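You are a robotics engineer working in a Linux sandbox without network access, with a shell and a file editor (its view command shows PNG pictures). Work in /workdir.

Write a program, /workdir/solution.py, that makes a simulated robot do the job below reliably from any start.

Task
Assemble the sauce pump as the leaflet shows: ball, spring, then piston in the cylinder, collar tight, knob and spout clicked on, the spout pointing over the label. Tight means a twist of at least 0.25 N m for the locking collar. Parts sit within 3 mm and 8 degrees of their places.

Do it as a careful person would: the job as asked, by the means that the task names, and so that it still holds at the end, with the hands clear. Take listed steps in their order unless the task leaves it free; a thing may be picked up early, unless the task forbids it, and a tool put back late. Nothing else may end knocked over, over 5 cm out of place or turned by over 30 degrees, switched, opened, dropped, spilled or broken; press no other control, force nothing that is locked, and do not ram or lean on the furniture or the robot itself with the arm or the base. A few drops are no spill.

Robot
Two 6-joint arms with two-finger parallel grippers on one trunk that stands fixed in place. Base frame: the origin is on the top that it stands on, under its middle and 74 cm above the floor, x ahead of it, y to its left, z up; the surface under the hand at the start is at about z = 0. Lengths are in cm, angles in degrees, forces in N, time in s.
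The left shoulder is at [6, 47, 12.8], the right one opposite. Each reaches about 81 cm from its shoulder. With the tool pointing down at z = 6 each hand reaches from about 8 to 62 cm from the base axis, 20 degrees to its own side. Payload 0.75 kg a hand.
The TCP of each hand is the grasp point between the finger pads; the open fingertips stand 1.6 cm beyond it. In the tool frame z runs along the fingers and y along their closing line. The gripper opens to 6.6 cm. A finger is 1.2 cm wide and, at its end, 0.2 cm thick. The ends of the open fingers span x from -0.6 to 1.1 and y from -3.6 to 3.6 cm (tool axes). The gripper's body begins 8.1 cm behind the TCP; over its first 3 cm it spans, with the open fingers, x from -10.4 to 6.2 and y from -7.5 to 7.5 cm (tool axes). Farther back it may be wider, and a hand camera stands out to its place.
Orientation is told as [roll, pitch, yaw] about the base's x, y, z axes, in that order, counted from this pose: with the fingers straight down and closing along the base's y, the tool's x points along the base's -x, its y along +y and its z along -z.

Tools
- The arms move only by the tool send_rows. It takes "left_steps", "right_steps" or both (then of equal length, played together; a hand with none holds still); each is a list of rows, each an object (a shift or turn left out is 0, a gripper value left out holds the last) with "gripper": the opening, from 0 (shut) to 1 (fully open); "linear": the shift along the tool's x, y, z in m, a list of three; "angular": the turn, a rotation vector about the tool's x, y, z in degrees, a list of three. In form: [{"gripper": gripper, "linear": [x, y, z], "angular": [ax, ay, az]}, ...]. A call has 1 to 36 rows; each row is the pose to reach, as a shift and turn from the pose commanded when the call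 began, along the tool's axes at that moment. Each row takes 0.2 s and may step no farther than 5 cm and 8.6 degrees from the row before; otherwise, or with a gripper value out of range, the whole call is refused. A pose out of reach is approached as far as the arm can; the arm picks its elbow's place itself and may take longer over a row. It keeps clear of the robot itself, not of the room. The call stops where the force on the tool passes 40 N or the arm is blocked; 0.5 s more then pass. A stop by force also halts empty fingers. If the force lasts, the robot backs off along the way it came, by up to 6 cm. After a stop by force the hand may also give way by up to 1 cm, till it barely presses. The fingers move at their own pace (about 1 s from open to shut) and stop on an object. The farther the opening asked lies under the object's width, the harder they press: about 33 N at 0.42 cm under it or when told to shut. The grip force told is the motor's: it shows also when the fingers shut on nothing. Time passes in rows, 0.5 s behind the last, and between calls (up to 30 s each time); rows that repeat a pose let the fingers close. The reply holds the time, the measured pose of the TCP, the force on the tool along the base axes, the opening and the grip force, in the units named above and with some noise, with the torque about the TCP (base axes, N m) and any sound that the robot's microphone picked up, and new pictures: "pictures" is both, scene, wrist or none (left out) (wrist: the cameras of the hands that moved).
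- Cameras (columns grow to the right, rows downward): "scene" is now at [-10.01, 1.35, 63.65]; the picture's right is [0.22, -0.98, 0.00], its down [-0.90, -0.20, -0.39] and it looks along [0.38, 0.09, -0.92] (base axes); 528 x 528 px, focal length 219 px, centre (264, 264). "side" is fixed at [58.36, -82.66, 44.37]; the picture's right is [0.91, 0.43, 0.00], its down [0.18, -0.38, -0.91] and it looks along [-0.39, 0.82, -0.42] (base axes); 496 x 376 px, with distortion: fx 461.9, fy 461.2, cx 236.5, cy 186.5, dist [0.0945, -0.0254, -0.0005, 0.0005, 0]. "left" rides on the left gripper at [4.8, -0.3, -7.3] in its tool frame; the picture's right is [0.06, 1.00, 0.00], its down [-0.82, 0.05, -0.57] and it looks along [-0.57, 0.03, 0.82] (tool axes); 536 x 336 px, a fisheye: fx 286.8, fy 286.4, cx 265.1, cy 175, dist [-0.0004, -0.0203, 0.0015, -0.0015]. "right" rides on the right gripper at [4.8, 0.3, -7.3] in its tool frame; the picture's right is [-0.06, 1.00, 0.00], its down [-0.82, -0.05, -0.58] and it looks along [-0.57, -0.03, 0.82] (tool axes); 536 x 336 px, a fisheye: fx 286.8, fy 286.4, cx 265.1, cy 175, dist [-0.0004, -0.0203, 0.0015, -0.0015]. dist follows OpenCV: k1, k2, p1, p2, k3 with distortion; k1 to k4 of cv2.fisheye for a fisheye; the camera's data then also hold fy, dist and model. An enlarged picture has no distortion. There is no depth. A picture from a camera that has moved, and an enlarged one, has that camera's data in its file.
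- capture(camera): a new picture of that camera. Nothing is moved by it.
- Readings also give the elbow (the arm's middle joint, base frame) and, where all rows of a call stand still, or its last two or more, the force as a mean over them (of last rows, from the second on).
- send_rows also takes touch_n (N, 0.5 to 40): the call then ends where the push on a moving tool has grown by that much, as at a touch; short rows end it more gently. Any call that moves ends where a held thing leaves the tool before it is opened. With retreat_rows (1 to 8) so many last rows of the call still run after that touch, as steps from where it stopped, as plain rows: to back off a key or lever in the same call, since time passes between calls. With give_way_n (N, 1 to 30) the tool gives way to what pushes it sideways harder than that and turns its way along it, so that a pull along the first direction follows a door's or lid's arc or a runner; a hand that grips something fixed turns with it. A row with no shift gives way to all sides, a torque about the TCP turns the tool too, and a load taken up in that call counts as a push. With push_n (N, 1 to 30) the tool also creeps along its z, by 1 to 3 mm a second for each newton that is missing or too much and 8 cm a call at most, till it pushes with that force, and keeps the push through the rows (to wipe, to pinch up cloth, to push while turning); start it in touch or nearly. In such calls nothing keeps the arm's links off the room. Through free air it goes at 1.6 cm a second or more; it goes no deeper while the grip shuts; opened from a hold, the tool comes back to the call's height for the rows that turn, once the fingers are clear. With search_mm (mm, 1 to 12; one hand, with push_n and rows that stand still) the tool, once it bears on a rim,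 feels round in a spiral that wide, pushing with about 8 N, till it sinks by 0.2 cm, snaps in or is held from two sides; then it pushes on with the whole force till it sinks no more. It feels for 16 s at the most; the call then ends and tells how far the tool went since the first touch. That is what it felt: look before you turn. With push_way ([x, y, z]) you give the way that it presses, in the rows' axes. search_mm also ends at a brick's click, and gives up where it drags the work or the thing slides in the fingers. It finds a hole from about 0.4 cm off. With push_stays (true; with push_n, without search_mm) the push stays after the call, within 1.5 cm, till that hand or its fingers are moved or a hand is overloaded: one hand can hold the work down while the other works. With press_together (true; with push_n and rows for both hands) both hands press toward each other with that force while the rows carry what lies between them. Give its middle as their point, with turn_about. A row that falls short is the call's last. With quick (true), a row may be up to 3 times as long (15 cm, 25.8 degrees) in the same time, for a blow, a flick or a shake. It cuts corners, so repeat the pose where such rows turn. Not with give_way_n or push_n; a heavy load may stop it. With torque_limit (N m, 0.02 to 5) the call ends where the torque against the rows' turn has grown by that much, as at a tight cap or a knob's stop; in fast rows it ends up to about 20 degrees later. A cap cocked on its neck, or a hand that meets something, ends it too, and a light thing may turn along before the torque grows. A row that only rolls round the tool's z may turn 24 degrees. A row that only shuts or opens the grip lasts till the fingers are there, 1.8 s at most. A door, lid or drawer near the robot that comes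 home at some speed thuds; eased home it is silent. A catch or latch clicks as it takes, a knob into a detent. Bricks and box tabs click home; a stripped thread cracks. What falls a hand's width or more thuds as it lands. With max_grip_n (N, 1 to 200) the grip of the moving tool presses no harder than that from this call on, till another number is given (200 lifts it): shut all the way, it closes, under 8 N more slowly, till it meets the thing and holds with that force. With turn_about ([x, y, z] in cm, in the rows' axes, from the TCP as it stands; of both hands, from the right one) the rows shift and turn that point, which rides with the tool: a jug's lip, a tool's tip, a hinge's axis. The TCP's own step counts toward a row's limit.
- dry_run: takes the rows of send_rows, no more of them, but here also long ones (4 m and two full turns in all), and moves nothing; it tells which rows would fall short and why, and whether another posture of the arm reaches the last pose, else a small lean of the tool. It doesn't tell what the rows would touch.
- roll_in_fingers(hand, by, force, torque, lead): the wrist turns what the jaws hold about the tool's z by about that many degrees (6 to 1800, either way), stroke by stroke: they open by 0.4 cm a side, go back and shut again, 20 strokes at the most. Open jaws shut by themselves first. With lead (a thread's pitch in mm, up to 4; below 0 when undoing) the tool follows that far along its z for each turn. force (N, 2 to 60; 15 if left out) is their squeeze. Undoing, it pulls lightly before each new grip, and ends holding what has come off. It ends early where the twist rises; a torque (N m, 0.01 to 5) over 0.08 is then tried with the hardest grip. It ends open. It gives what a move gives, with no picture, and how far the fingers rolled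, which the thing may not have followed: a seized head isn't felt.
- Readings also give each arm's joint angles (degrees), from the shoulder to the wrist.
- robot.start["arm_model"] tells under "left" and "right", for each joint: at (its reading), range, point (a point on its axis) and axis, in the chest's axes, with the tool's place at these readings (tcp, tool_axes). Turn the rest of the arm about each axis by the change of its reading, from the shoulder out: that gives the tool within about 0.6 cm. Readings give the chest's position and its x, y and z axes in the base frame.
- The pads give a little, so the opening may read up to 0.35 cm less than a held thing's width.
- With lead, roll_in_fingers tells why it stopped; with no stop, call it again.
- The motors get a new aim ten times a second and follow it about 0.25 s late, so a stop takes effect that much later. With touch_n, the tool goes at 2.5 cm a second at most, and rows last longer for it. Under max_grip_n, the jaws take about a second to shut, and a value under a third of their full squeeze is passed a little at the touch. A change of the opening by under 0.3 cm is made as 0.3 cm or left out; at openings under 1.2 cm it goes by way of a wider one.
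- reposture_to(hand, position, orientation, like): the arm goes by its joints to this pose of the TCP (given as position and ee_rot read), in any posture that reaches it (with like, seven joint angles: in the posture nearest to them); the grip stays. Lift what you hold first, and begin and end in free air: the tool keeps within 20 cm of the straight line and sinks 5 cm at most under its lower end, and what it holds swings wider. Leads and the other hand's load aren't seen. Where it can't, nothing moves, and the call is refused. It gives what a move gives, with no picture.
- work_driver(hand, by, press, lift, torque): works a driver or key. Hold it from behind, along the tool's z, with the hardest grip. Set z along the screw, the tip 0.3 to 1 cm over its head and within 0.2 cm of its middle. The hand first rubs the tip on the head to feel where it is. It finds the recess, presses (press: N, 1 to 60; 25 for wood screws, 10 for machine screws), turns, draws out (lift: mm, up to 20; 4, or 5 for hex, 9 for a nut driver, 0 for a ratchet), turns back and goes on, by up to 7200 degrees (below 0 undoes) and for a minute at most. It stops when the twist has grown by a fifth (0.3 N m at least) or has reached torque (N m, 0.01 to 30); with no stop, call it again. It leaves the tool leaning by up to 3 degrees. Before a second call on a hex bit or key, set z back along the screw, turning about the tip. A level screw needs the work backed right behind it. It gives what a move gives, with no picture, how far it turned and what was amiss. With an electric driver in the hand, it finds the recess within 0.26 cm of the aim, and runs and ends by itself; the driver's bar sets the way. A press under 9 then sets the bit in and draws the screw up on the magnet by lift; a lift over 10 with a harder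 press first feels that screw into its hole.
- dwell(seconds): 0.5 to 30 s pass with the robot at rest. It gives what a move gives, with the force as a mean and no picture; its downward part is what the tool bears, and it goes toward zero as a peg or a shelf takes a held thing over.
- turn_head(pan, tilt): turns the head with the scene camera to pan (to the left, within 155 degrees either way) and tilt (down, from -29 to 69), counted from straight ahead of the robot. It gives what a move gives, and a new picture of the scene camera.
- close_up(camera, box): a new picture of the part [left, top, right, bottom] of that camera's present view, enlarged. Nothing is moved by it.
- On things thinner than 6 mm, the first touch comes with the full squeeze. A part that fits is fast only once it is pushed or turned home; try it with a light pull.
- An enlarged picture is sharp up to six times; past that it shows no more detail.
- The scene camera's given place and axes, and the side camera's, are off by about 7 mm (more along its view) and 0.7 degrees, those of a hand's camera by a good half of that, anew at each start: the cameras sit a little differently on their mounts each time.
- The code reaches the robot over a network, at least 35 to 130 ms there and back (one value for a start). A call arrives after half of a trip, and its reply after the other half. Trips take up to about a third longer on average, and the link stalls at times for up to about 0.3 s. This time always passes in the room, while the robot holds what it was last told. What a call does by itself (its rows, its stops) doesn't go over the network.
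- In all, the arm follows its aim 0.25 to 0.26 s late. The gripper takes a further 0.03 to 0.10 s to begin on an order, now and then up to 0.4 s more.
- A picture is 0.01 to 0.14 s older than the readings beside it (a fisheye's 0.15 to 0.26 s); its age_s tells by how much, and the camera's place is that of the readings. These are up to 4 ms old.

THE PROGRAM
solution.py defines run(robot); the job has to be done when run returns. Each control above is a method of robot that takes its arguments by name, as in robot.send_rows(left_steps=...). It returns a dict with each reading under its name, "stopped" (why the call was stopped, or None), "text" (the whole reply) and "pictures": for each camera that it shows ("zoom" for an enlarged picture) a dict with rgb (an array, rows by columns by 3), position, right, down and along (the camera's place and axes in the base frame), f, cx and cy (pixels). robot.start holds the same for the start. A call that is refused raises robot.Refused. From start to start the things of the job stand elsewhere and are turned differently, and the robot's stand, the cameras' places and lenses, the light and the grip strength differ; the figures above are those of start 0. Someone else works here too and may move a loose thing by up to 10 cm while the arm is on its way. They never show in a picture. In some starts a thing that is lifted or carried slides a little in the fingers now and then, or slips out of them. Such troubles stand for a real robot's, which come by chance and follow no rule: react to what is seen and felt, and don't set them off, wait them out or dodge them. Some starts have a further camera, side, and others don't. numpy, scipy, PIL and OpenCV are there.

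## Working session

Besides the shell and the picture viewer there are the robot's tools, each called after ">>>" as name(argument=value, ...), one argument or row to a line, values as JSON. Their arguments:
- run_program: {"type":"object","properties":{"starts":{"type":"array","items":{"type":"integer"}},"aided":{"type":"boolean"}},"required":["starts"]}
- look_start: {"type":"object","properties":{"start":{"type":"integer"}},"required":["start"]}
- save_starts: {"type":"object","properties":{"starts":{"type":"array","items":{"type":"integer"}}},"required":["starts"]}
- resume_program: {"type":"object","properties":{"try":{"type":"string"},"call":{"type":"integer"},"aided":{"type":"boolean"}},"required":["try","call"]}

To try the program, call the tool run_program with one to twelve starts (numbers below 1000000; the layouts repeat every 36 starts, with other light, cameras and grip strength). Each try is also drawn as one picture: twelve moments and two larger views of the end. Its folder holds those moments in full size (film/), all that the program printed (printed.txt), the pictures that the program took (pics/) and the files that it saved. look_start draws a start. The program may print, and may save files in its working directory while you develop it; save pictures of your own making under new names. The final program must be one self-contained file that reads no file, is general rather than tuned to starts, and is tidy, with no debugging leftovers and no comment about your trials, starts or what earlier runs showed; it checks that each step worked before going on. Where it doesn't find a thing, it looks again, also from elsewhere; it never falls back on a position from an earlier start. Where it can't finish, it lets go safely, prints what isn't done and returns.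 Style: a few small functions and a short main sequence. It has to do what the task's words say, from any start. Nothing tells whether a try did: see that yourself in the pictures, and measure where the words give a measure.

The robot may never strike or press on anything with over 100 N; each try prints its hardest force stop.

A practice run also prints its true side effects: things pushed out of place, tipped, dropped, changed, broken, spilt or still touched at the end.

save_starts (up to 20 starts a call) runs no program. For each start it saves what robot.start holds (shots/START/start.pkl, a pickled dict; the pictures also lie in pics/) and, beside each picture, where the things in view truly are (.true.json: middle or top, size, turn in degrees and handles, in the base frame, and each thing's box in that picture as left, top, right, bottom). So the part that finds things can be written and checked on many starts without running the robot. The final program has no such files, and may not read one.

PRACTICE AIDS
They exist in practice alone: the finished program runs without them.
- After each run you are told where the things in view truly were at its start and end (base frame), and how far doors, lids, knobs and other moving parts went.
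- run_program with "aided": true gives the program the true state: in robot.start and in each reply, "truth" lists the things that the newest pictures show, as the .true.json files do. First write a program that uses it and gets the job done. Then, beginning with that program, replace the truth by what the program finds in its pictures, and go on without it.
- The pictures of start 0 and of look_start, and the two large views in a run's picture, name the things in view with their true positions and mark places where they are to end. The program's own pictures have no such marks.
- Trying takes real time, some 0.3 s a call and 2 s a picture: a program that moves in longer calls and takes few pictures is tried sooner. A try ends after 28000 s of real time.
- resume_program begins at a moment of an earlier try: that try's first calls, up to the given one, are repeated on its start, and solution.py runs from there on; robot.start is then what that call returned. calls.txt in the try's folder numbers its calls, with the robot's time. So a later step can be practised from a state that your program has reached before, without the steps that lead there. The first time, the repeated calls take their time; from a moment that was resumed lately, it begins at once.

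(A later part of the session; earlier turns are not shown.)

```bash
cd /workdir; cat src/50_plan.py; cat exp/dbg.py; cat sum.py lg.py raw.py relook.py mk.sh rs.sh
```

```text
# ---------------------------------------------------------------- choosing grips and places

ANY_WAY = range(0, 360, 15)


def grips(name, point, width, opening, depth, tilts, azimuths=ANY_WAY, axes=None):
    """Ways to take a part: the pads meet it at `point`, `depth` behind the fingertips, and the hand meets it nowhere else."""
    G = frame(point, axes) @ postures(azimuths, tilts) @ frame((-0.2, 0, depth - 1.6))
    if name in SMALL:
        filling = np.vstack([hand_balls(width), hand_balls(opening)])
        G = G[(thing(name).gap(carried(G, filling).reshape(-1, 3)).reshape(len(G), -1) - filling[:, 3]).min(1) > -0.05]
    return G, width, opening


def wall_grips(x, y, z):
    return grips("wall", (x, y, z), 0.3, 2.6, 0.8, range(-50, 51, 10), (90, 270) if abs(y) <= CORE[1] else (0, 180))


def lean(most, least=0, step=10):
    return [tilt for tilt in range(-most, most + 1, step) if abs(tilt) >= least]


# The grips with which a part is brought to its seat, and further ones for merely picking it up.
GRIPS = {
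    "jar": [wall_grips(*point, 7.9) for point in ((4.85, 0), (-4.85, 0), (0, 6.65), (0, -6.65))],
    "lid": [grips("lid", (*NECK, 2.2), 3.74, 5.8, 0.8, lean(60))],
    "cylinder": [grips("cylinder", (0, 0, 10.25), 3.6, 5.6, 0.55, lean(90))],
    "ball": [grips("ball", (0, 0, 0.8), 1.6, 3.2, 0.35, lean(70))],
    "spring": [grips("spring", (0, 0, 4.0), 2.0, 3.8, 0.6, lean(90))],
    "piston": [grips("piston", (0, 0, 6.8), 0.98, 3.4, 0.9, lean(90))],
    "collar": [grips("collar", (0, 0, 1.6), 5.0, 6.6, 0.9, lean(70))],
    "knob": [grips("knob", (0, 0, 1.8), 4.0, 6.0, 0.8, lean(70))],
    "spout": [grips("spout", (0, 0, 5.3), 1.06, 2.8, 0.7, lean(20), (90, 270))],
}
SPARE_GRIPS = {
    "cylinder": [grips("wall", (0, 0, 4.5), 2.84, 4.6, 0.7, lean(135, 45, 15))],
    "spring": [grips("spring", (0, 0, 1.2), 2.0, 3.6, 0.5, lean(180, 60, 15))],
    "piston": [grips("piston", (0, 0, 0.9), 2.1, 3.8, 0.6, lean(180, 60, 15))],
    "collar": [grips("collar", (0, 0, 1.0), 5.0, 6.6, 0.8, lean(180, 60, 15))],
    "knob": [grips("knob", (0, 0, 1.7), 4.0, 6.0, 0.6, lean(180, 60, 15))],
    "spout": [grips("spout", (0, 0, 2.0), 1.88, 3.2, 0.5, lean(150, 30)), grips("spout", (0, 0, 3.9), 1.06, 2.2, 0.3, lean(150, 30, 15))]
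    + [grips("spout", (0, y, 5.9), 1.06, 2.4, 0.3, lean(150, 30, 15), axes=turn(x=90)) for y in (-2.4, -4)]
    + [grips("spout", (0, -2, 5.9), 1.06, 2.4, 0.12, [t for t in lean(145, 35, 5) if abs(abs(t) - 90) > 30], (0, 180), turn(x=90))],
}
FORCES = {"spring": 10, "ball": 15}

# part: its host, its place in the host's frame, how high above that it starts to enter and is let go, its possible turns
SEATS = {
    "jar": ("stand", (0, 0, 1.4), 7.1, 0.3, (0, 180)),
    "lid": ("jar", (0, 0, 7.97), 0.63, 0, (0,)),
    "cylinder": ("lid", (*NECK, -6.53), 9.6, 0.2, ANY_WAY),
    "ball": ("cylinder", (0, 0, 0.4), 10.9, 10.9, ANY_WAY),
    "spring": ("cylinder", (0, 0, 2.4), 8.4, 5.3, ANY_WAY),
    "piston": ("cylinder", (0, 0, 7.2), 3.6, 0, ANY_WAY),
    "collar": ("cylinder", (0, 0, 8.57), 6.4, 0.8, ANY_WAY),
    "knob": ("piston", (0, 0, 6.8), 1.0, 0, ANY_WAY),
    "spout": ("lid", (*PORT, 0.7), 1.2, 0.1, (0,)),
}
MEETINGS = np.vstack([frame((x, y, 28)) @ postures(range(0, 360, 30), lean(75, 0, 15), lean(60, 0, 30)) for x in (20, 30) for y in (-10, 0, 10)])


def crowding(room, least):
    return np.where(room > least, 4 * np.exp(least - np.maximum(room, least)), np.inf)


def back(distance):
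    return frame((0, 0, -distance))


def seats(bench, name):
    """The poses that the part may have in its place."""
    host, place, entry, _, turns = SEATS[name]
    poses = about(2, yaw_of(bench["stand"].T) + np.array(turns, float))
    if name == "ball":
        poses = np.array([frame(0.8 * UP) @ a @ about(1, tilt) @ b @ back(0.8) for tilt in (0, 25, 50) for a in poses[::2] for b in poses[::2]])
    return frame(apply(bench[host].T, place + entry * UP) - entry * UP) @ poses


def awkwardness(arm, T, *others):
    """The cost of working with the hand at the poses T, and of passing through the others."""
    return np.maximum.reduce([arm.strain(pose) for pose in (T, *others)]) + 4 * (1 + T[..., 2, 2]) + 40 * T[..., 2, 1] ** 2


def placings(bench, arm, part, way, goals, rise, dues=0):
    """For each grip of one kind: the least cost of bringing the part to one of the goals, and the index of that goal."""
    G, width, opening = way
    ends = goals[None] @ G[:, None]
    cost, every = awkwardness(arm, ends, raised(ends, rise + 2.5)) + dues, np.arange(len(G))
    best = np.argsort(cost, 1)[:, :5 if len(G) > 1 else None]
    ends, cost = ends[every[:, None], best], cost[every[:, None], best]
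    fine = np.isfinite(cost)
    if fine.any():
        cost[fine] += crowding(arm.room(ends[fine], bench.around(part), (width + opening) / 2), -0.25)
    return cost.min(1), best[every, cost.argmin(1)]


def best_grip(bench, part, prospects):
    """The cost, arm, grip, route and sequel for taking the part where it lies.

    A prospect is an arm, a kind of grips, what each of them costs later on, the route that follows and each grip's sequel.
    """
    best, things = (np.inf, None, None, None, None), bench.around(part)
    for arm, (G, width, opening), later, route, sequels in prospects:
        some = np.flatnonzero((later < best[0]) & ((part.T @ G)[:, 2, 2] < -0.2))
        T = part.T @ G[some]
        cost = later[some] + awkwardness(arm, T, T @ back(6), raised(T, 5)) + 2 * np.maximum(T[:, 2, 0], 0) + bench.whim(len(T))

        def crowd(few):
            room = np.minimum(*[arm.room(T[few] @ back(d), things, opening, floor=-9) for d in (0, 2.5)])
            return crowding(room, 0.1) + crowding(5 * arm.room(T[few], [], opening), -0.3)

        k, cost = cheapest(cost, crowd, best[0])
        if k is not None:
            best = (cost, arm, (G[some[k]], width, opening), route, sequels[some[k]])
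    return best


def all_grips(part):
    return GRIPS[part.name] + SPARE_GRIPS.get(part.name, [])


def to_seat(bench, part):
    """The prospects of bringing the part straight to its seat."""
    _, _, entry, low, _ = SEATS[part.name]
    goals = raised(seats(bench, part.name), low)
    return [(arm, way, placings(bench, arm, part, way, goals, entry - low)[0], "seat", way[0]) for arm in bench.arms for way in GRIPS[part.name]]


def to_other_hand(bench, part, direct):
    """The prospects of passing the part to the hand that brings it to its seat."""
    prospects = []
    for (taker, (G, _, opening), later, *_), way in itertools.product(direct, SPARE_GRIPS.get(part.name, [])):
        some, filling = np.argsort(later)[:24], hand_balls(way[2])
        P = carried(way[0], filling).reshape(-1, 3)
        room = np.array([(Body("hand", fingers(opening) + [PALM], G[k]).gap(P).reshape(len(way[0]), -1) - filling[:, 3]).min(1) for k in some])
        cost = later[some, None] + crowding(room, 0.3) + 10
        prospects.append((bench.partner(taker), way, cost.min(0), "hand", G[some[cost.argmin(0)]]))
    return prospects


def free_places(bench, part, avoid):
    """Poses in which the part could rest at free places on the table, and how unsafely it would."""
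    hull, others, sites = part.hull(), bench.around(part) + avoid, []
    grid = np.array([(x, y, 1.0) for x in range(14, 50, 3) for y in range(-39, 40, 3)])
    room = np.min([np.minimum(other.gap(grid), 20) for other in others], 0) - np.linalg.norm(np.ptp(hull[:, :2], axis=0)) / 2.4
    for k in np.argsort(np.abs(grid[:, 1]) + np.abs(grid[:, 0] - 28) - 4 * np.minimum(room, 7)):
        if room[k] > 2.5 and len(sites) < 8 and all(np.linalg.norm(grid[k] - site) > 8 for site in sites):
            sites.append(grid[k] - UP)
    tilts = list(dict.fromkeys([*LOOKS[part.name][1], 0]))
    rests = np.array([resting(hull, turn(z=yaw) @ turn(y=tilt)) for tilt in tilts for yaw in range(0, 360, 45)])
    return np.array([frame(site) @ rests for site in sites]).reshape(-1, 4, 4), np.tile(np.repeat(12.0 * np.arange(len(tilts)), 8), len(sites))


def to_table(bench, part, onward=(), avoid=()):
    """The prospects of setting the part down, where it suits the prospects `onward`."""
    (poses, dues), here = free_places(bench, part, list(avoid)), part.local
    for k in range(len(poses) if onward else 0):
        part.T = poses[k]
        dues[k] += 15 + min(best_grip(bench, part, onward)[0], 60)
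    part.local = here
    found = [(arm, way, *placings(bench, arm, part, way, poses, 2, dues)) for arm in bench.arms for way in all_grips(part) if len(poses)]
    return [(arm, way, cost, "table", poses[goal]) for arm, way, cost, goal in found]


def plan(bench, part):
    """The best way for the part toward its seat: straight, by way of the other hand, or by way of the table."""
    prospects = to_seat(bench, part)
    if best_grip(bench, part, prospects)[0] > 20:
        prospects += to_other_hand(bench, part, prospects)
    if best_grip(bench, part, prospects)[0] > 35:
        prospects += to_table(bench, part, prospects)
    return best_grip(bench, part, prospects)


def plan_meeting(bench, giver, G):
    """The pose in which a hand best offers its load to the other hand's grip G."""
    taker, ends = bench.partner(giver), MEETINGS @ giver.load.local @ G
    apart = giver.side * ((MEETINGS - ends) @ back(18))[:, 1, 3]
    cost = sum(np.maximum(arm.strain(T), arm.strain(T @ back(6))) + 4 * (1 + T[:, 2, 2]) for arm, T in ((giver, MEETINGS), (taker, ends)))
    k = cheapest(cost + crowding(apart / 3, 2), lambda few: crowding(np.minimum(
        giver.room(MEETINGS[few], bench.around(), loaded=True), taker.room(ends[few], bench.around())), 3))[0]
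    if k is None:
        raise Trouble(f"the hands find no place to pass the {giver.load.name}")
    return MEETINGS[k]


def plan_shift(bench):
    """The shift of the stand that brings it within easy reach of the arms, and the parts that lie in its way."""
    stand, others = bench["stand"], bench.around(bench["stand"])
    fetchers = [min(bench.arms, key=lambda arm: np.linalg.norm(arm.shoulder - bench["ball"].p))] if "ball" in bench.things else bench.arms
    shifts = np.array([(0.0, 0, 0)] + [d * turn(z=a)[:, 0] for d in (3, 4.5, 6, 8, 10, 13, 16, 20, 24) for a in range(0, 360, 10)])
    length, rim = np.linalg.norm(shifts, axis=1), apply(stand.T, MODELS["stand"][0].ring(2.05, 0.5, 40)[0])
    tolls = np.array([8 if other.name in SEATS and other.name != "ball" else np.inf for other in others])

    def reach(point, hands, heights, arms):
        poses = np.array([frame(shift) @ stand.T @ frame((*point, 0)) @ hands for shift in shifts])
        return np.min([awkwardness(arm, *[raised(poses, z) for z in heights]).min(1) for arm in arms], 0)

    def gaps(shift):
        return np.array([[min(other.gap(rim + share * shift).min(), 9) for other in others] for share in np.linspace(0, 1, 9)])

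    def blocked(gap):
        return np.any(gap < np.minimum(gap[0] - 0.2, 1.5), 0)

    def crowd(gap):
        return np.where(blocked(gap), tolls, np.maximum(np.minimum(gap[0], 6) - gap[-1], 0) / 2).sum()

    cost = (2 * reach(NECK, postures(range(0, 360, 90), (0,)), (13, 22), bench.arms) + reach(PORT, postures((90, 270), (0,)), (15, 21), bench.arms)
            + reach(NECK, postures(range(0, 360, 30), lean(40, 0, 20)), (14, 19), fetchers) + 0.25 * length + 3 * (length > 0))
    shift = shifts[cheapest(cost, lambda few: np.array([crowd(gaps(shift)) for shift in shifts[few]]))[0] or 0]
    return shift, list(itertools.compress(others, blocked(gaps(shift))))

import pickle, time, os, sys, traceback
np.set_printoptions(precision=2,suppress=True,linewidth=200)
TN={'sauce pump stand':'stand','sauce jar':'jar','pump lid':'lid','pump cylinder':'cylinder','valve ball':'ball','pump spring':'spring','pump piston':'piston','locking collar':'collar','plunger knob':'knob','pump spout':'spout','leaflet':'leaflet'}
LOG=open('log.txt','w'); _print=print
def log(*a): _print(*a,file=LOG,flush=True)
def print(*a): _print(*a); log(*a)
class Spy:
    def __init__(s,robot): s.r=robot; s.start=robot.start; s.Refused=robot.Refused; s.truth={}; s.n=0; s.pics=0; s.eat(robot.start); s.last=robot.start
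    def eat(s,r):
        for t in r.get('truth') or []:
            if t['name'] in TN: s.truth[TN[t['name']]]=t
    def __getattr__(s,k):
        f=getattr(s.r,k)
        def g(**kw):
            r=f(**kw); s.n+=1; s.pics+=len(r.get('pictures') or {})
            if r.get('pictures'): s.eat(r)
            if 'clock' in r: s.last=r
            odd={a:b for a,b in r.items() if not(a.startswith(('left','right','chest','head')) or a in('text','clock','truth','pictures','arm_model','taken') or 'times;' in a or a.startswith(('stops so','stopped in'))) and b is not None}
            if odd: log('   !',s.n,k,str(odd).replace('; the commanded pose is now the measured one',''))
            return r
        return g
HALF=dict(stand=4.25,jar=4.3,lid=1.55,cylinder=5.4,ball=0.8,spring=2.4,piston=3.9,collar=1.4,knob=1.35)
def centre(b): return apply(b.T,(0,-2.9,3.25) if b.name=='spout' else (0,0,HALF.get(b.name,0)))
LOOKED=[]
_look=look; _fit=fit; LAST={}
def fit(views,bodies,others=(),reach=0.6):
    r=_fit(views,bodies,others,reach)
    LAST['fit']=(views,bodies,[v.trace(b,[*bodies,*others])[1] for v in views[:1] for b in bodies] if views[0].rgb.shape[1]<1200 else []); return r
def look(bench,arm,*groups,**kw):
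    h0=arm.hand.T.copy(); t0=time.process_time(); bodies=[b for g in groups for b in g]
    pre=strip(bench,False); pre['hands']={a.name:(a.hand.T.copy(),a.width,a.hand.spread) for a in bench.arms}; LAST.clear(); hs=arm.doubt()
    r=_look(bench,arm,*groups,**kw); k=len(LOOKED); LOOKED.append(1)
    if not LAST: log(' look',k,'nothing in view'); return r
    v=LAST['fit'][0][0]; pic=dict(v.picture); pic['rgb']=cv2.imencode('.jpg',v.rgb,[1,97])[1]
    pickle.dump(dict(pre=pre,arm=arm.name,pic=pic,local=v.local,doubt=hs,groups=[[b.name for b in g] for g in groups],truth=dict(bench.robot.truth),ok=bool(r),kw=kw),open(f'look{k:03d}.pkl','wb'))
    views,bs,U=LAST['fit']; im=views[0].rgb.copy()
    for j,uv in enumerate(U):
        for u in uv: cv2.circle(im,tuple(np.rint(u*16).astype(int).tolist()),8,[(255,0,255),(255,255,0),(0,255,255),(255,128,0)][j%4],-1,cv2.LINE_AA,4)
    cv2.imwrite(f'look{k:03d}.jpg',im[...,::-1],[1,85])
    tr=bench.robot.truth
    log(f' look{k} #{bench.robot.n} {sys._getframe(1).f_code.co_name} {arm.name[0]} {"ok" if r else "FAIL"} hand{offset(h0,arm.hand.T)}',' '.join(f'{b.name}:{b.match:.2f}/{b.seen}'+(f'{centre(b)-tr[b.name]["centre"]}t{angle(b.T[:3,2],UP):.0f}/{tr[b.name]["tilt"]}' if b.name in tr else '') for b in bodies if b.seen))
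    return r
def strip(bench,full=True):
    nm=lambda b: None if b is None else next((a.name for a in bench.arms if a.hand is b),b.name)
    d=dict(things={n:(b.local,b.spread,nm(b.parent),b.step) for n,b in bench.things.items()})
    if full: d.update(arms=[{k:(nm(v) if k=='load' else v) for k,v in a.__dict__.items() if k not in('robot','hand','reply','q','read')} for a in bench.arms],start=START.get('s'),head=bench.head and bench.head.T,tile=getattr(bench,'tile',None))
    return d
START={}
def restore(robot,path):
    d=pickle.load(open(path,'rb')); now=robot.start; robot.start=d['start']; START['s']=d['start']; bench=_Bench(robot)
    for n,(T,sp,par,step) in d['things'].items(): bench.things[n]=Body(n,MODELS[n],T,sp,step=step)
    look_up={**bench.things,**{a.name:a.hand for a in bench.arms},None:None}
    for n,(T,sp,par,step) in d['things'].items(): bench[n].parent=look_up[par]
    for a,s in zip(bench.arms,d['arms']): a.__dict__.update(s); a.load=look_up[s['load']]; a.q=None; a.note(now)
    if d['head'] is not None: bench.head,bench.tile=Body('head',[],d['head']),d['tile']
    return bench
_Bench=Bench
_send=Arm.send; _rows=Arm.rows
def rows(self,rows,**o):
    p0=self.hand.T.copy(); LAST['rows']=rows; r=_rows(self,rows,**o)
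    if 'push_n' in o or 'torque_limit' in o or sys._getframe(1).f_code.co_name in('roll','grip'):
        log(f'    #{self.robot.n} {self.name[0]} {sys._getframe(1).f_code.co_name} {dict((k,v) for k,v in o.items() if k!="push_way")} moved{offset(p0,self.hand.T)} z{self.hand.p[2]:.2f} F{r[self.name+"_ft_force"]} Mz{r[self.name+"_ft_torque"][2]} w{self.width}')
    return r
Arm.rows=rows
JOINTS=[]
def torques(arm):
    r=arm.reply; F=np.array(r[arm.name+'_ft_force']); M=np.array(r[arm.name+'_ft_torque']); e,w,t=arm.chain(arm.q); ax=e[:3,1]; w4=w@about(2,arm.q[3])
    return np.array([(np.cross((t[:3,3]-p)/100,F)+M)@a for p,a in ((arm.shoulder,UP),(arm.shoulder,ax),(e[:3,3],ax),(w[:3,3],w[:3,2]),(w[:3,3],w4[:3,1]),(t[:3,3],t[:3,2]))])
def send(self,path,**o):
    T=self.true(path[-1]); q0=self.q; read=self.read; r=_send(self,path,**o)
    JOINTS.append(dict(n=self.robot.n,arm=self.name,q0=q0,path=np.array(path),q=self.q,cmd=np.array([self.joints(read@frame(np.array(x['linear'])*100,turn(*x['angular']))) for x in LAST['rows']]),clock=r['clock'],load=self.load and self.load.name,who=sys._getframe(2).f_code.co_name))
    log(f'    #{self.robot.n} {self.name[0]} {sys._getframe(3).f_code.co_name}.{sys._getframe(2).f_code.co_name} rows{len(path)} miss{offset(T,self.hand.T)} p{self.hand.p} F{r[self.name+"_ft_force"]} w{self.width}')
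    return r
Arm.send=send
_persist=persist; _plan=plan; _survey=survey; _pick=pick; _inspect=inspect; _shift=plan_shift; _run=run
def rel(bench,n):
    tr=bench.robot.truth
    return f'{n}{tr[n]["centre"]}y{tr[n]["yaw"]}t{tr[n]["tilt"]}' if n in tr else ''
DONE=[]
def persist(bench,step,*args):
    tag='_'.join([step.__name__,*args])
    if RESUME and tag in SKIP: return True
    def wrapped(b,*a):
        try: step(b,*a)
        except Trouble: log(traceback.format_exc(limit=-3)); raise
    r=_persist(bench,wrapped,*args); DONE.append(tag); d=strip(bench); d['done']=list(SKIP)+DONE
    pickle.dump(d,open(f'ck_{tag}.pkl','wb')); pickle.dump(JOINTS,open('joints.pkl','wb'))
    log('==',tag,r,'call',bench.robot.n,'pics',bench.robot.pics,'clock',bench.robot.last['clock'],'cpu',round(time.process_time()),*[rel(bench,n) for n in args])
    return r
def pick(bench,part,choice):
    c,arm,g,route,seq=choice
    if arm: log('  pick',part.name,arm.name,route,f'cost {c:.1f} w{g[1]} lean {angle((part.T@g[0])[:3,2],-UP):.0f}',arm.aim(part.T@g[0]).round())
    return _pick(bench,part,choice)
def survey(bench):
    _survey(bench); tr=bench.robot.truth
    log('  survey #',bench.robot.n,' '.join(f'{n}:{b.score:.2f}'+(f'{(centre(b)-tr[n]["centre"]).round(1)}' if n in tr and n!='leaflet' else '') for n,b in bench.things.items() if not b.parent))
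def inspect(bench,arm,part,height):
    try: r=_inspect(bench,arm,part,height)
    finally: log('  inspect',part.name,part.local[:3,3]-SEATS[part.name][1],round(yaw_of(part.local),1),rel(bench,part.name))
    return r
_into=look_into
def look_into(bench,arm,part):
    r=_into(bench,arm,part); v=LAST['fit'][0][0]; c=bench['cylinder']
    log('  look_into',part.name,r,apply(inv(c.T),v.eye),[round(float(np.median(v.colours(v.project(apply(c.T,MODELS["cylinder"][0].ring(a,z,36)[0]))).mean(1)))) for a,z in((0.3,1.9),(1,2.4),(1.11,8.5))]); return r
def plan_shift(bench):
    r=_shift(bench); log('  shift',r[0],[b.name for b in r[1]],bench['stand'].p); return r
RESUME=None; SKIP=[]
def run(robot):
    global Bench
    robot=Spy(robot); START['s']=robot.start
    if RESUME:
        SKIP.extend(pickle.load(open(RESUME,'rb'))['done']); Bench=type('B',(),{'__new__':lambda c,r: restore(r,RESUME),'rest':_Bench.rest})
    try: _run(robot)
    except Exception: print(traceback.format_exc(limit=-4))
    robot.capture(camera='scene'); tr=robot.truth
    if 'stand' in tr:
        S=frame([*tr['stand']['centre'][:2],0],turn(z=tr['stand']['yaw'])); out=[]
        for n,c in dict(jar=(0,0,5.7),lid=(0,0,10.9),cylinder=(0,1.8,8.2),ball=(0,1.8,4),spring=(0,1.8,7.6),piston=(0,1.8,13.9),collar=(0,1.8,12.8),knob=(0,1.8,18.1),spout=(0,-6.5,13.5)).items():
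            if n in tr:
                d=apply(inv(S),tr[n]['centre'])-c; y=wrap(tr[n]['yaw']-tr['stand']['yaw'],180 if n=='jar' else 360)*(n in('jar','lid','spout')); t=tr[n]['tilt']*(n!='ball')
                if np.linalg.norm(d)>0.25 or abs(y)>3 or t>2: out.append(f'{n}{d.round(1)}y{y:.0f}t{t}')
        log('FINAL',*out)
import sys,glob,re
for d in sorted(x for a in sys.argv[1:] for x in glob.glob(f'runs/{a}_start*')):
    L=open(d+'/log.txt').read().splitlines(); out=[]; step=[]
    for l in L:
        if l.startswith('Trouble: '): step.append(l[9:70])
        elif l.startswith('The ') and 'assembled' not in l: step.append(l[:18]+'..unseen')
        elif l.startswith('   !') and 'snap' not in l and 'torque grew' not in l and 'felt' not in l and 'search' not in l: step.append(l[4:90])
        elif 'search_mm' in l: step.append('search')
        elif l.startswith('  pick') and ' table ' in l: step.append('table')
        elif l.startswith('  shift') and '[0. 0. 0.]' not in l: step.append('drag')
        elif l.startswith('=='):
            if step: out.append(l.split()[1].replace('put_in_','')+': '+'; '.join(f'{s} x{step.count(s)}' if step.count(s)>1 else s for s in dict.fromkeys(step)))
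            step=[]; last=l
        elif l.startswith(('FINAL','Not done')) or re.match(r'\w*Error',l): out.append(l[:110] if l[0]=='N' else l)
    tw=[l.split('Mz')[1].split()[0] for l in L if ' roll {} ' in l and abs(float(l.split('moved[')[1].split(']')[0].split()[-1]))<4]
    print(d[5:],last.split('call')[1][:32],'tw',len(tw),tw[-2:]); [print('     ',o) for o in out if o!='FINAL']
import sys,re
# lg.py run from-pattern n [filter]: condensed log
run,pat,n=sys.argv[1],sys.argv[2],int(sys.argv[3]); L=open(f'runs/{run}/log.txt').read().splitlines()
skip=int(sys.argv[5]) if len(sys.argv)>5 else 0
i=[k for k,l in enumerate(L) if re.search(pat,l)][skip]; drop=sys.argv[4] if len(sys.argv)>4 and sys.argv[4] else r'\.travel |close_on\.move|park\.'
out=[]
for l in L[i:]:
    if re.search(drop,l) or l.startswith(('Traceback','  File','    ~','<run_path')) or (l.startswith('    ') and not l.startswith('    #')) or not l.strip(): continue
    l=re.sub(r'\[ +','[',re.sub(r' +',' ',l)).replace(' ]',']').replace("{'max_grip_n': ",'{').replace(' rows1 ',' ')
    l=re.sub(r'(miss|moved|hand)\[(\S+ \S+ \S+) [^\]]*\]',r'\1[\2]',l); l=re.sub(r'(?<![\d])0\.(\d)',r'.\1',l)
    out.append(l[:210])
    if len(out)>=n: break
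print('\n'.join(out))
import sys,pickle,cv2,numpy as np
# raw.py run cols scale k1 k2 ... : the raw pictures of looks
run,cols,scale=sys.argv[1],int(sys.argv[2]),float(sys.argv[3]); ims=[]
for k in sys.argv[4:]:
    if k[-1]=='o': im=cv2.imread(f'runs/{run}/look{int(k[:-1]):03d}.jpg')
    else: im=cv2.imdecode(pickle.load(open(f'runs/{run}/look{int(k):03d}.pkl','rb'))['pic']['rgb'],1)[...,::-1].copy()
    im=cv2.resize(im,None,fx=536*scale/im.shape[1],fy=536*scale/im.shape[1],interpolation=cv2.INTER_AREA); cv2.putText(im,k,(3,14),0,0.5,(0,255,255))
    c=np.zeros((int(536*scale)+1,int(536*scale)+1,3),np.uint8); c[:im.shape[0],:im.shape[1]]=im[:c.shape[0],:c.shape[1]]; ims.append(c)
while len(ims)%cols: ims.append(0*ims[0])
cv2.imwrite('v.png',np.vstack([np.hstack(ims[i:i+cols]) for i in range(0,len(ims),cols)]))
from dev import *
import dev
def loadlook(path,G=None):
    G=G or vars(dev)
    d=pickle.load(open(path,'rb')); pre=d['pre']; pic=dict(d['pic']); pic['rgb']=cv2.imdecode(pic['rgb'],1)
    B=G['Body']; hands={n:B('hand',G['fingers'](w),T.copy(),step=0.15) for n,(T,w,_) in pre['hands'].items()}
    things={n:B(n,G['MODELS'][n],T.copy(),sp,step=st) for n,(T,sp,par,st) in pre['things'].items()}
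    lu={**things,**hands,None:None}
    for n,(T,sp,par,st) in pre['things'].items(): things[n].parent=lu[par]
    hand=hands[d['arm']]; hand.spread=d['doubt']
    view=G['View'](pic,hand,d['local']); groups=[[things[n] for n in g] for g in d['groups']]
    bodies=[b for g in groups for b in g]; P=np.vstack([b.corners() for b in bodies])
    others=[hand]+[t for t in things.values() if t.gap(P).min()<10]
    return view,groups,bodies,others,d
def redo(path,G=None,jit=None):
    G=G or vars(dev)
    view,groups,bodies,others,d=loadlook(path,G)
    if jit is not None: view.mount.T=nudged(view.mount.T,np.linalg.cholesky(view.mount.spread)@jit)
    for g in groups: G['slide'](view,g,others)
    G['fit']([view],bodies,others)
    return view,bodies,others,d
def reheld(view,bodies,G=None):
    G=G or vars(dev)
    class A: pass
    for b in bodies:
        if b.parent is view.mount: a=A(); a.load=b; a.hand=view.mount; G['held'](a)
#!/bin/bash
cd /workdir; cat src/[0-9]*.py exp/dbg.py "$@" > solution.py; python3 -m py_compile solution.py
#!/bin/bash
# build for a resume: rs.sh RUN TAG
cd /workdir; echo "RESUME='/workdir/runs/$1/ck_$2.pkl'" > /tmp/resume.py; shift; shift; ./mk.sh /tmp/resume.py "$@"
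```

```bash
cd /workdir; python3 sum.py 034; python3 lg.py 034_start9 'pick jar' 45
```

```text
034_start0  194 pics 72 clock 327.2 cpu 75 tw 0 []
      jar: the jar or the stand is not to be seen. x3;  129 send_rows {'stopped': 'stopped in row 5 (right hand): the held thing left the too; the right arm was stopped: stopped in row 5 (right hand): the; the jar is not where it was. x2
      Not done: fitting the jar, fitting the lid, fitting the cylinder, fitting the ball, fitting the spring, fittin
      FINAL jar[17.5 -9.5  0.8]y-72t97 lid[-48.2 -27.6  -9.3]y-99t0 cylinder[ 19.3 -23.6  -6.6]y0t88 ball[46.7 -6.6 -3.2]y-0t0 spring[  4.3 -13.8  -5.2]y-0t0 piston[ 22.1 -26.7 -10. ]y-0t0 collar[-35.2  -2.3 -11.4]y0t0 knob[-14.5  -8.7 -16.7]y-0t0 spout[ 14.9  13.2 -12.6]y-148t97
034_start1  819 pics 132 clock 1270.4 cpu 1 tw 4 ['0.38', '0.52']
      lid: the lid does not go in.
      ball:  276 send_rows {'heard': 'thud'}
      spring: the spring does not go in. x2; the spring sits badly in the fingers.
      collar:  528 send_rows {'stopped': 'stopped in row 3 (left hand): it sank and bears again, or ; search x2;  531 send_rows {'stopped': 'stopped in row 3 (left hand): it sank and bears again, or 
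      spout: the spout sits badly in the fingers.; the spout is not where it was.
034_start10  495 pics 116 clock 748.1 cpu 68 tw 0 []
      bring_near: drag x2; the stand is not where it was.
      lid: table; the lid does not sit right. x5; the lid does not go in.
      Not done: fitting the lid, fitting the cylinder, fitting the ball, fitting the spring, fitting the piston, fit
      FINAL cylinder[-11.7  18.1  -2.8]y0t0 ball[-17.4  -0.   -1.2]y0t0 spring[-20.5 -12.1  -5.2]y0t0 piston[-25.7   0.6 -10. ]y0t0 collar[-48.  -29.8 -11.4]y0t0 knob[-69.6 -16.9 -16.7]y-0t0 spout[-30.1   5.8 -12.6]y34t97
034_start11  312 pics 80 clock 433.3 cpu 42 tw 0 []
      jar: the jar does not go in. x6
      Not done: fitting the jar, fitting the lid, fitting the cylinder, fitting the ball, fitting the spring, fittin
      FINAL jar[ 17.7 -14.1  -1.4]y-2t0 lid[-36.9 -17.5  -9.3]y-138t0 cylinder[ 9.9 10.1 -2.8]y0t0 ball[21.4 -3.5 -1.2]y-0t0 spring[ 28.5 -13.7  -5.2]y0t0 piston[  5.1 -20.  -10. ]y0t0 collar[-48.2   5.7 -11.4]y0t0 knob[-24.7  12.9 -16.7]y-0t0 spout[ 23.3  11.7 -12.6]y-25t97
034_start12  288 pics 78 clock 499.3 cpu 51 tw 0 []
      lid: the lid or the jar is not to be seen. x6
      Not done: fitting the lid, fitting the cylinder, fitting the ball, fitting the spring, fitting the piston, fit
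      FINAL lid[ -2.5 -28.1  -9.3]y104t0 cylinder[-29.6  20.4  -2.8]y-0t0 ball[-24.5   4.6  -1.2]y0t0 spring[-37.8   2.2  -5.2]y0t0 piston[-12.3  17.  -10. ]y0t0 collar[ 30.9 -16.4 -11.4]y0t0 knob[  7.8 -44.3 -16.7]y0t0 spout[-47.2  20.6 -12.6]y92t97
034_start2  426 pics 122 clock 630.4 cpu 70 tw 0 []
      bring_near: drag
      jar: the jar does not go in. x3; The jar was let go..unseen
      lid:  268 send_rows {'stopped': 'stopped in row 1 (left hand): the held thing left the tool; the left arm was stopped: stopped in row 1 (left hand): the h; the lid is not where it was. x5
      Not done: fitting the lid, fitting the cylinder, fitting the ball, fitting the spring, fitting the piston, fit
      FINAL jar[ 0.1 -0.5  3.8]y1t36 lid[-14.5  -4.3  -9.1]y170t175 cylinder[13.2 -3.5 -2.8]y-0t0 ball[22.2  7.1 -1.2]y0t0 spring[37.6  1.5 -5.2]y-0t0 piston[ 10.4  15.6 -10. ]y-0t0 collar[-10.6 -13.  -11.4]y-0t0 knob[-48.8  -3.1 -16.7]y0t0 spout[ 29.7  23.9 -12.6]y87t97
034_start3  843 pics 143 clock 1312.9 cpu 1 tw 9 ['0.45', '0.61']
      ball:  219 send_rows {'heard': 'thud'}
      spout: table;  599 send_rows {'the right tool went since the first touch': [-0.4, -0.01, -0.3]}; search x2;  602 send_rows {'stopped': 'stopped in row 3 (right hand): it sank and bears again, or; the spout does not sit right.; the spout or the lid is not to be seen. x5
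      recover:  766 send_rows {'stopped': 'stopped in row 3 (right hand): the force on the tool passe; the right arm was stopped: stopped in row 3 (right hand): the x2;  792 send_rows {'stopped': 'stopped in row 2 (right hand): the force on the tool passe; the right arm was stopped: stopped in row 2 (right hand): the x2;  818 send_rows {'stopped': 'stopped in row 2 (right hand): the force on the tool passe;  825 send_rows {'stopped': 'stopped in row 5 (right hand): the force on the tool passe; the right arm was stopped: stopped in row 5 (right hand): the;  832 send_rows {'stopped': 'stopped in row 3 (right hand): the force on the tool passe;  838 send_rows {'stopped': 'stopped in row 4 (right hand): the force on the tool passe; the right arm was stopped: stopped in row 4 (right hand): the
      Not done: fitting the spout.
      FINAL lid[ 52.3 -10.7  11.6]y19t68 cylinder[ 53.7 -13.8  11.7]y-0t68 spring[ 53.9 -14.2  12. ]y0t68 piston[51.3 -9.   8.1]y-0t68 collar[ 51.8 -10.    8.9]y0t68 knob[49.5 -5.5  5.5]y0t68 spout[50.7 -4.9 15.7]y23t68
034_start4  774 pics 121 clock 1129.2 cpu 1 tw 18 ['0.49', '0.65']
      bring_near: drag
      jar:  74 send_rows {'the right upper arm leant on something, up to 12 N': ''};  76 send_rows {'the right upper arm leant on something, up to 6 N': ''}
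      ball: the ball or the cylinder is not to be seen. x2
      collar:  409 send_rows {'stopped': 'stopped in row 3 (right hand): it sank and bears again, or; search
      tighten: the right arm finds no free way. x3
      knob:  653 send_rows {'stopped': 'stopped in row 3 (right hand): it sank and bears again, or; search
      spout: table
      FINAL ball[-0.3 -0.1  0. ]y-0t0
034_start5  769 pics 150 clock 1331.5 cpu 2 tw 4 ['0.46', '0.52']
      ball: the ball or the cylinder is not to be seen.
      knob: the knob is not where it was.
      spout: the spout is not where it was. x5; the spout sits badly in the fingers.
      Not done: fitting the spout.
      FINAL knob[ 0.2  0.2 -0. ]y0t1 spout[ -0.6  21.6 -12.6]y-143t97
034_start7  787 pics 127 clock 1158.6 cpu 7 tw 11 ['0.43', '0.63']
      lid: the lid does not go in. x3
      ball: the ball or the cylinder is not to be seen.
      piston:  420 send_rows {'stopped': 'stopped in row 2 (right hand): the held thing left the too; the right arm was stopped: stopped in row 2 (right hand): the
      collar:  529 send_rows {'stopped': 'stopped in row 3 (left hand): it sank and bears again, or ; search x2;  531 send_rows {'stopped': 'stopped in row 3 (left hand): it sank and bears again, or 
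      knob:  663 send_rows {'stopped': 'stopped in row 3 (left hand): it sank and bears again, or ; search
      spout: the right arm finds no free way.
034_start8  627 pics 88 clock 1029.3 cpu 12 tw 7 ['0.47', '0.52']
      spring: the spring does not go in.
      collar:  415 send_rows {'stopped': 'stopped in row 3 (left hand): it sank and bears again, or ; search x3;  418 send_rows {'the left tool went since the first touch': [0.44, -0.35, -0.25]};  420 send_rows {'stopped': 'stopped in row 3 (left hand): it sank and bears again, or 
      knob:  537 send_rows {'stopped': 'stopped in row 3 (left hand): it sank and bears again, or ; search
      spout: the spout is not where it was.
034_start9  301 pics 79 clock 448.3 cpu 43 tw 0 []
      jar: the jar does not go in. x5; the jar or the stand is not to be seen.
      Not done: fitting the jar, fitting the lid, fitting the cylinder, fitting the ball, fitting the spring, fittin
      FINAL jar[ -3.9 -23.2  -1.4]y-27t0 lid[ 10.  -34.2  -9.3]y-169t0 cylinder[ 5.1 13.7 -2.8]y-0t0 ball[-8.3 18.5 -1.2]y0t0 spring[-3.9 18.7 -5.2]y-0t0 piston[-16.3   5.2 -10. ]y0t0 collar[ 22.  -14.9 -11.4]y0t0 knob[ -6.9 -46.1 -16.7]y0t0 spout[-17.4  22.4 -12.6]y-31t97
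 pick jar left seat cost 2.5 w.3 lean 0 [-51. 25. 87. -4. 68. 43.]
 #53 l grip {200} moved[-.03 -.07 -.02] z19.21 F[.8, -.3, 3.9] Mz.05 w2.61
 look8 #56 close_on l ok hand[.11 .07 .55] jar:.53/163[.19 .37 -.01]t0/0
 look9 #59 close_on l ok hand[.14 .18 -.03] jar:.54/174[.16 .13 -0.]t0/0
 #64 l grip {200} moved[.01 -.01 -.11] z8.52 F[3.5, -2.2, 9.4] Mz-.03 w.15
 #65 l lift.move rows3 miss[-.11 .18 -.3] p[30.97 15.18 11.21] F[-1.2, .8, -9.6] w.15
 look10 #69 insert l ok hand[-.27 .01 -.24] stand:.54/73[.4 .48 -.05]t0/0 jar:.61/75[.73 .39 -.07]t1/1
 #70 l insert.move rows4 miss[.13 -.18 .03] p[24.44 5.63 19.5] F[8.1, -17.1, 5.1] w.15
 #71 l insert.move miss[.03 -.06 .24] p[24.33 5.75 19.21] F[6.7, -14.6, 3.7] w.15
 #72 l insert.lower miss[-.02 .05 -.05] p[24.29 5.86 18.81] F[5.9, -16.3, 4.5] w.15
 #73 l insert.lower miss[.1 .08 .04] p[24.4 5.88 18.5] F[7.5, -14.3, 4.0] w.15
 #74 l insert.lower miss[0. .07 -.22] p[24.3 5.88 17.93] F[3.1, -1.5, 5.4] w.15
 look11 #75 insert l ok hand[.02 .2 -.04] jar:.56/136[.77 .54 -.24]t1/1 stand:.55/37[.43 .3 -.05]t0/0
 #76 l insert.move miss[-.1 -.01 -.37] p[24.19 5.67 17.32] F[-7.2, 14.6, -6.9] w.15
 #77 l insert.move miss[-.03 -.2 .02] p[24.26 5.48 17.71] F[5.0, -10.5, -1.0] w.15
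 #78 l insert.move miss[.07 -.04 .11] p[24.36 5.64 17.81] F[3.1, -7.0, -3.5] w.15
 #79 l insert.lower miss[-.08 .06 -.03] p[24.21 5.73 17.43] F[8.1, -17.5, 3.6] w.15
 #80 l insert.lower miss[.01 .06 -.02] p[24.3 5.74 17.06] F[2.1, -3.2, 4.9] w.15
 #81 l insert.lower miss[.04 .02 -.09] p[24.33 5.7 16.62] F[-.3, -1.4, 1.5] w.15
 #82 l insert.lower miss[.2 .05 .01] p[24.49 5.73 16.28] F[8.8, -17.4, 3.6] w.15
 #83 l insert.lower miss[.06 .01 .24] p[24.55 5.74 16.17] F[9.6, -16.3, 6.0] w.15
 #84 l insert.lower miss[.07 .11 .06] p[24.62 5.84 15.88] F[8.1, -12.5, 5.1] w.15
 #85 l insert.lower miss[.12 .05 .03] p[24.75 5.89 15.57] F[4.3, .5, 8.6] w.15
 #86 l insert.lower miss[.08 .09 .04] p[24.83 5.98 15.26] F[4.7, 1.1, 9.9] w.18
 #87 l insert.lower miss[.04 .11 .07] p[24.87 6.08 14.98] F[4.1, 2.4, 11.0] w.21
Trouble: the jar does not go in.
 #88 r grip {200} moved[-.37 -.02 .14] z26.07 F[1.3, -.6, .6] Mz.0 w6.6
 #89 r let_go.move rows4 miss[.1 -.06 -.1] p[27.29 -57.02 30.96] F[-7.5, 2.3, -8.7] w6.6
 #90 r lift.move rows3 miss[.07 -.02 .05] p[27.36 -57.04 34.01] F[-7.2, 4.1, -8.7] w6.6
 #91 l grip {200} moved[.07 .03 -.15] z14.83 F[3.1, 5.9, 7.2] Mz-.14 w.21
 #92 l lift.move rows3 miss[-.44 -.28 -.5] p[24.5 5.84 18.34] F[.0, 1.9, -9.6] w.15
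 survey # 105 leaflet:.83 rack:.79 lid:.78[.3 .2 -0.] stand:.85[.4 .3 -0.] knob:.74[.3 .3 -.1] collar:.66[.4 .1 -0.] cylinder:.66[.5 .2 -0.] spring:.60[.6 .2 -.2] piston:.72[.5 .3 0.] ball:.52[.5 .3 0.] spout:.
 look12 #111 insert l ok hand[.01 -.04 .15] stand:.80/55[.45 .32 -.05]t0/0 jar:.62/136[1.11 .23 -.01]t1/3
 #112 l insert.move rows5 miss[-.03 -.21 -.13] p[24.42 5.43 20.97] F[8.5, -17.2, 3.4] w.15
 #113 l insert.move rows2 miss[.15 .02 .07] p[24.6 5.66 19.23] F[9.8, -17.5, 4.8] w.15
 #114 l insert.lower miss[-.1 -.01 -.06] p[24.35 5.63 18.81] F[9.7, -18.1, 3.7] w.15
 #115 l insert.lower miss[-.07 -.03 .2] p[24.38 5.61 18.67] F[7.2, -15.5, 3.9] w.15
 #116 l insert.lower miss[-0. .03 -.22] p[24.44 5.67 18.1] F[8.2, -17.7, 3.0] w.15
 look13 #117 insert l ok hand[-.04 -.01 .02] jar:.64/130[1.12 .07 -.2]t2/4 stand:.64/34[.48 .34 -.05]t0/0
 #118 l insert.move miss[-.02 .07 -.2] p[24.58 5.69 17.69] F[-9.0, 16.1, -8.2] w.15
 #119 l insert.move miss[.08 0. -.01] p[24.67 5.63 17.88] F[-9.2, 15.0, -7.8] w.15
 #120 l insert.lower miss[.07 -.08 .06] p[24.66 5.55 17.6] F[9.2, -17.3, 2.7] w.15
 #121 l insert.lower miss[-.06 -.05 .16] p[24.54 5.57 17.4] F[8.1, -13.1, 2.3] w.15
 #122 l insert.lower miss[-.04 .01 -.12] p[24.55 5.64 16.93] F[8.6, -18.1, 2.5] w.15
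 #123 l insert.lower miss[.03 .04 .15] p[24.62 5.67 16.73] F[.9, -3.3, 5.0] w.15
```

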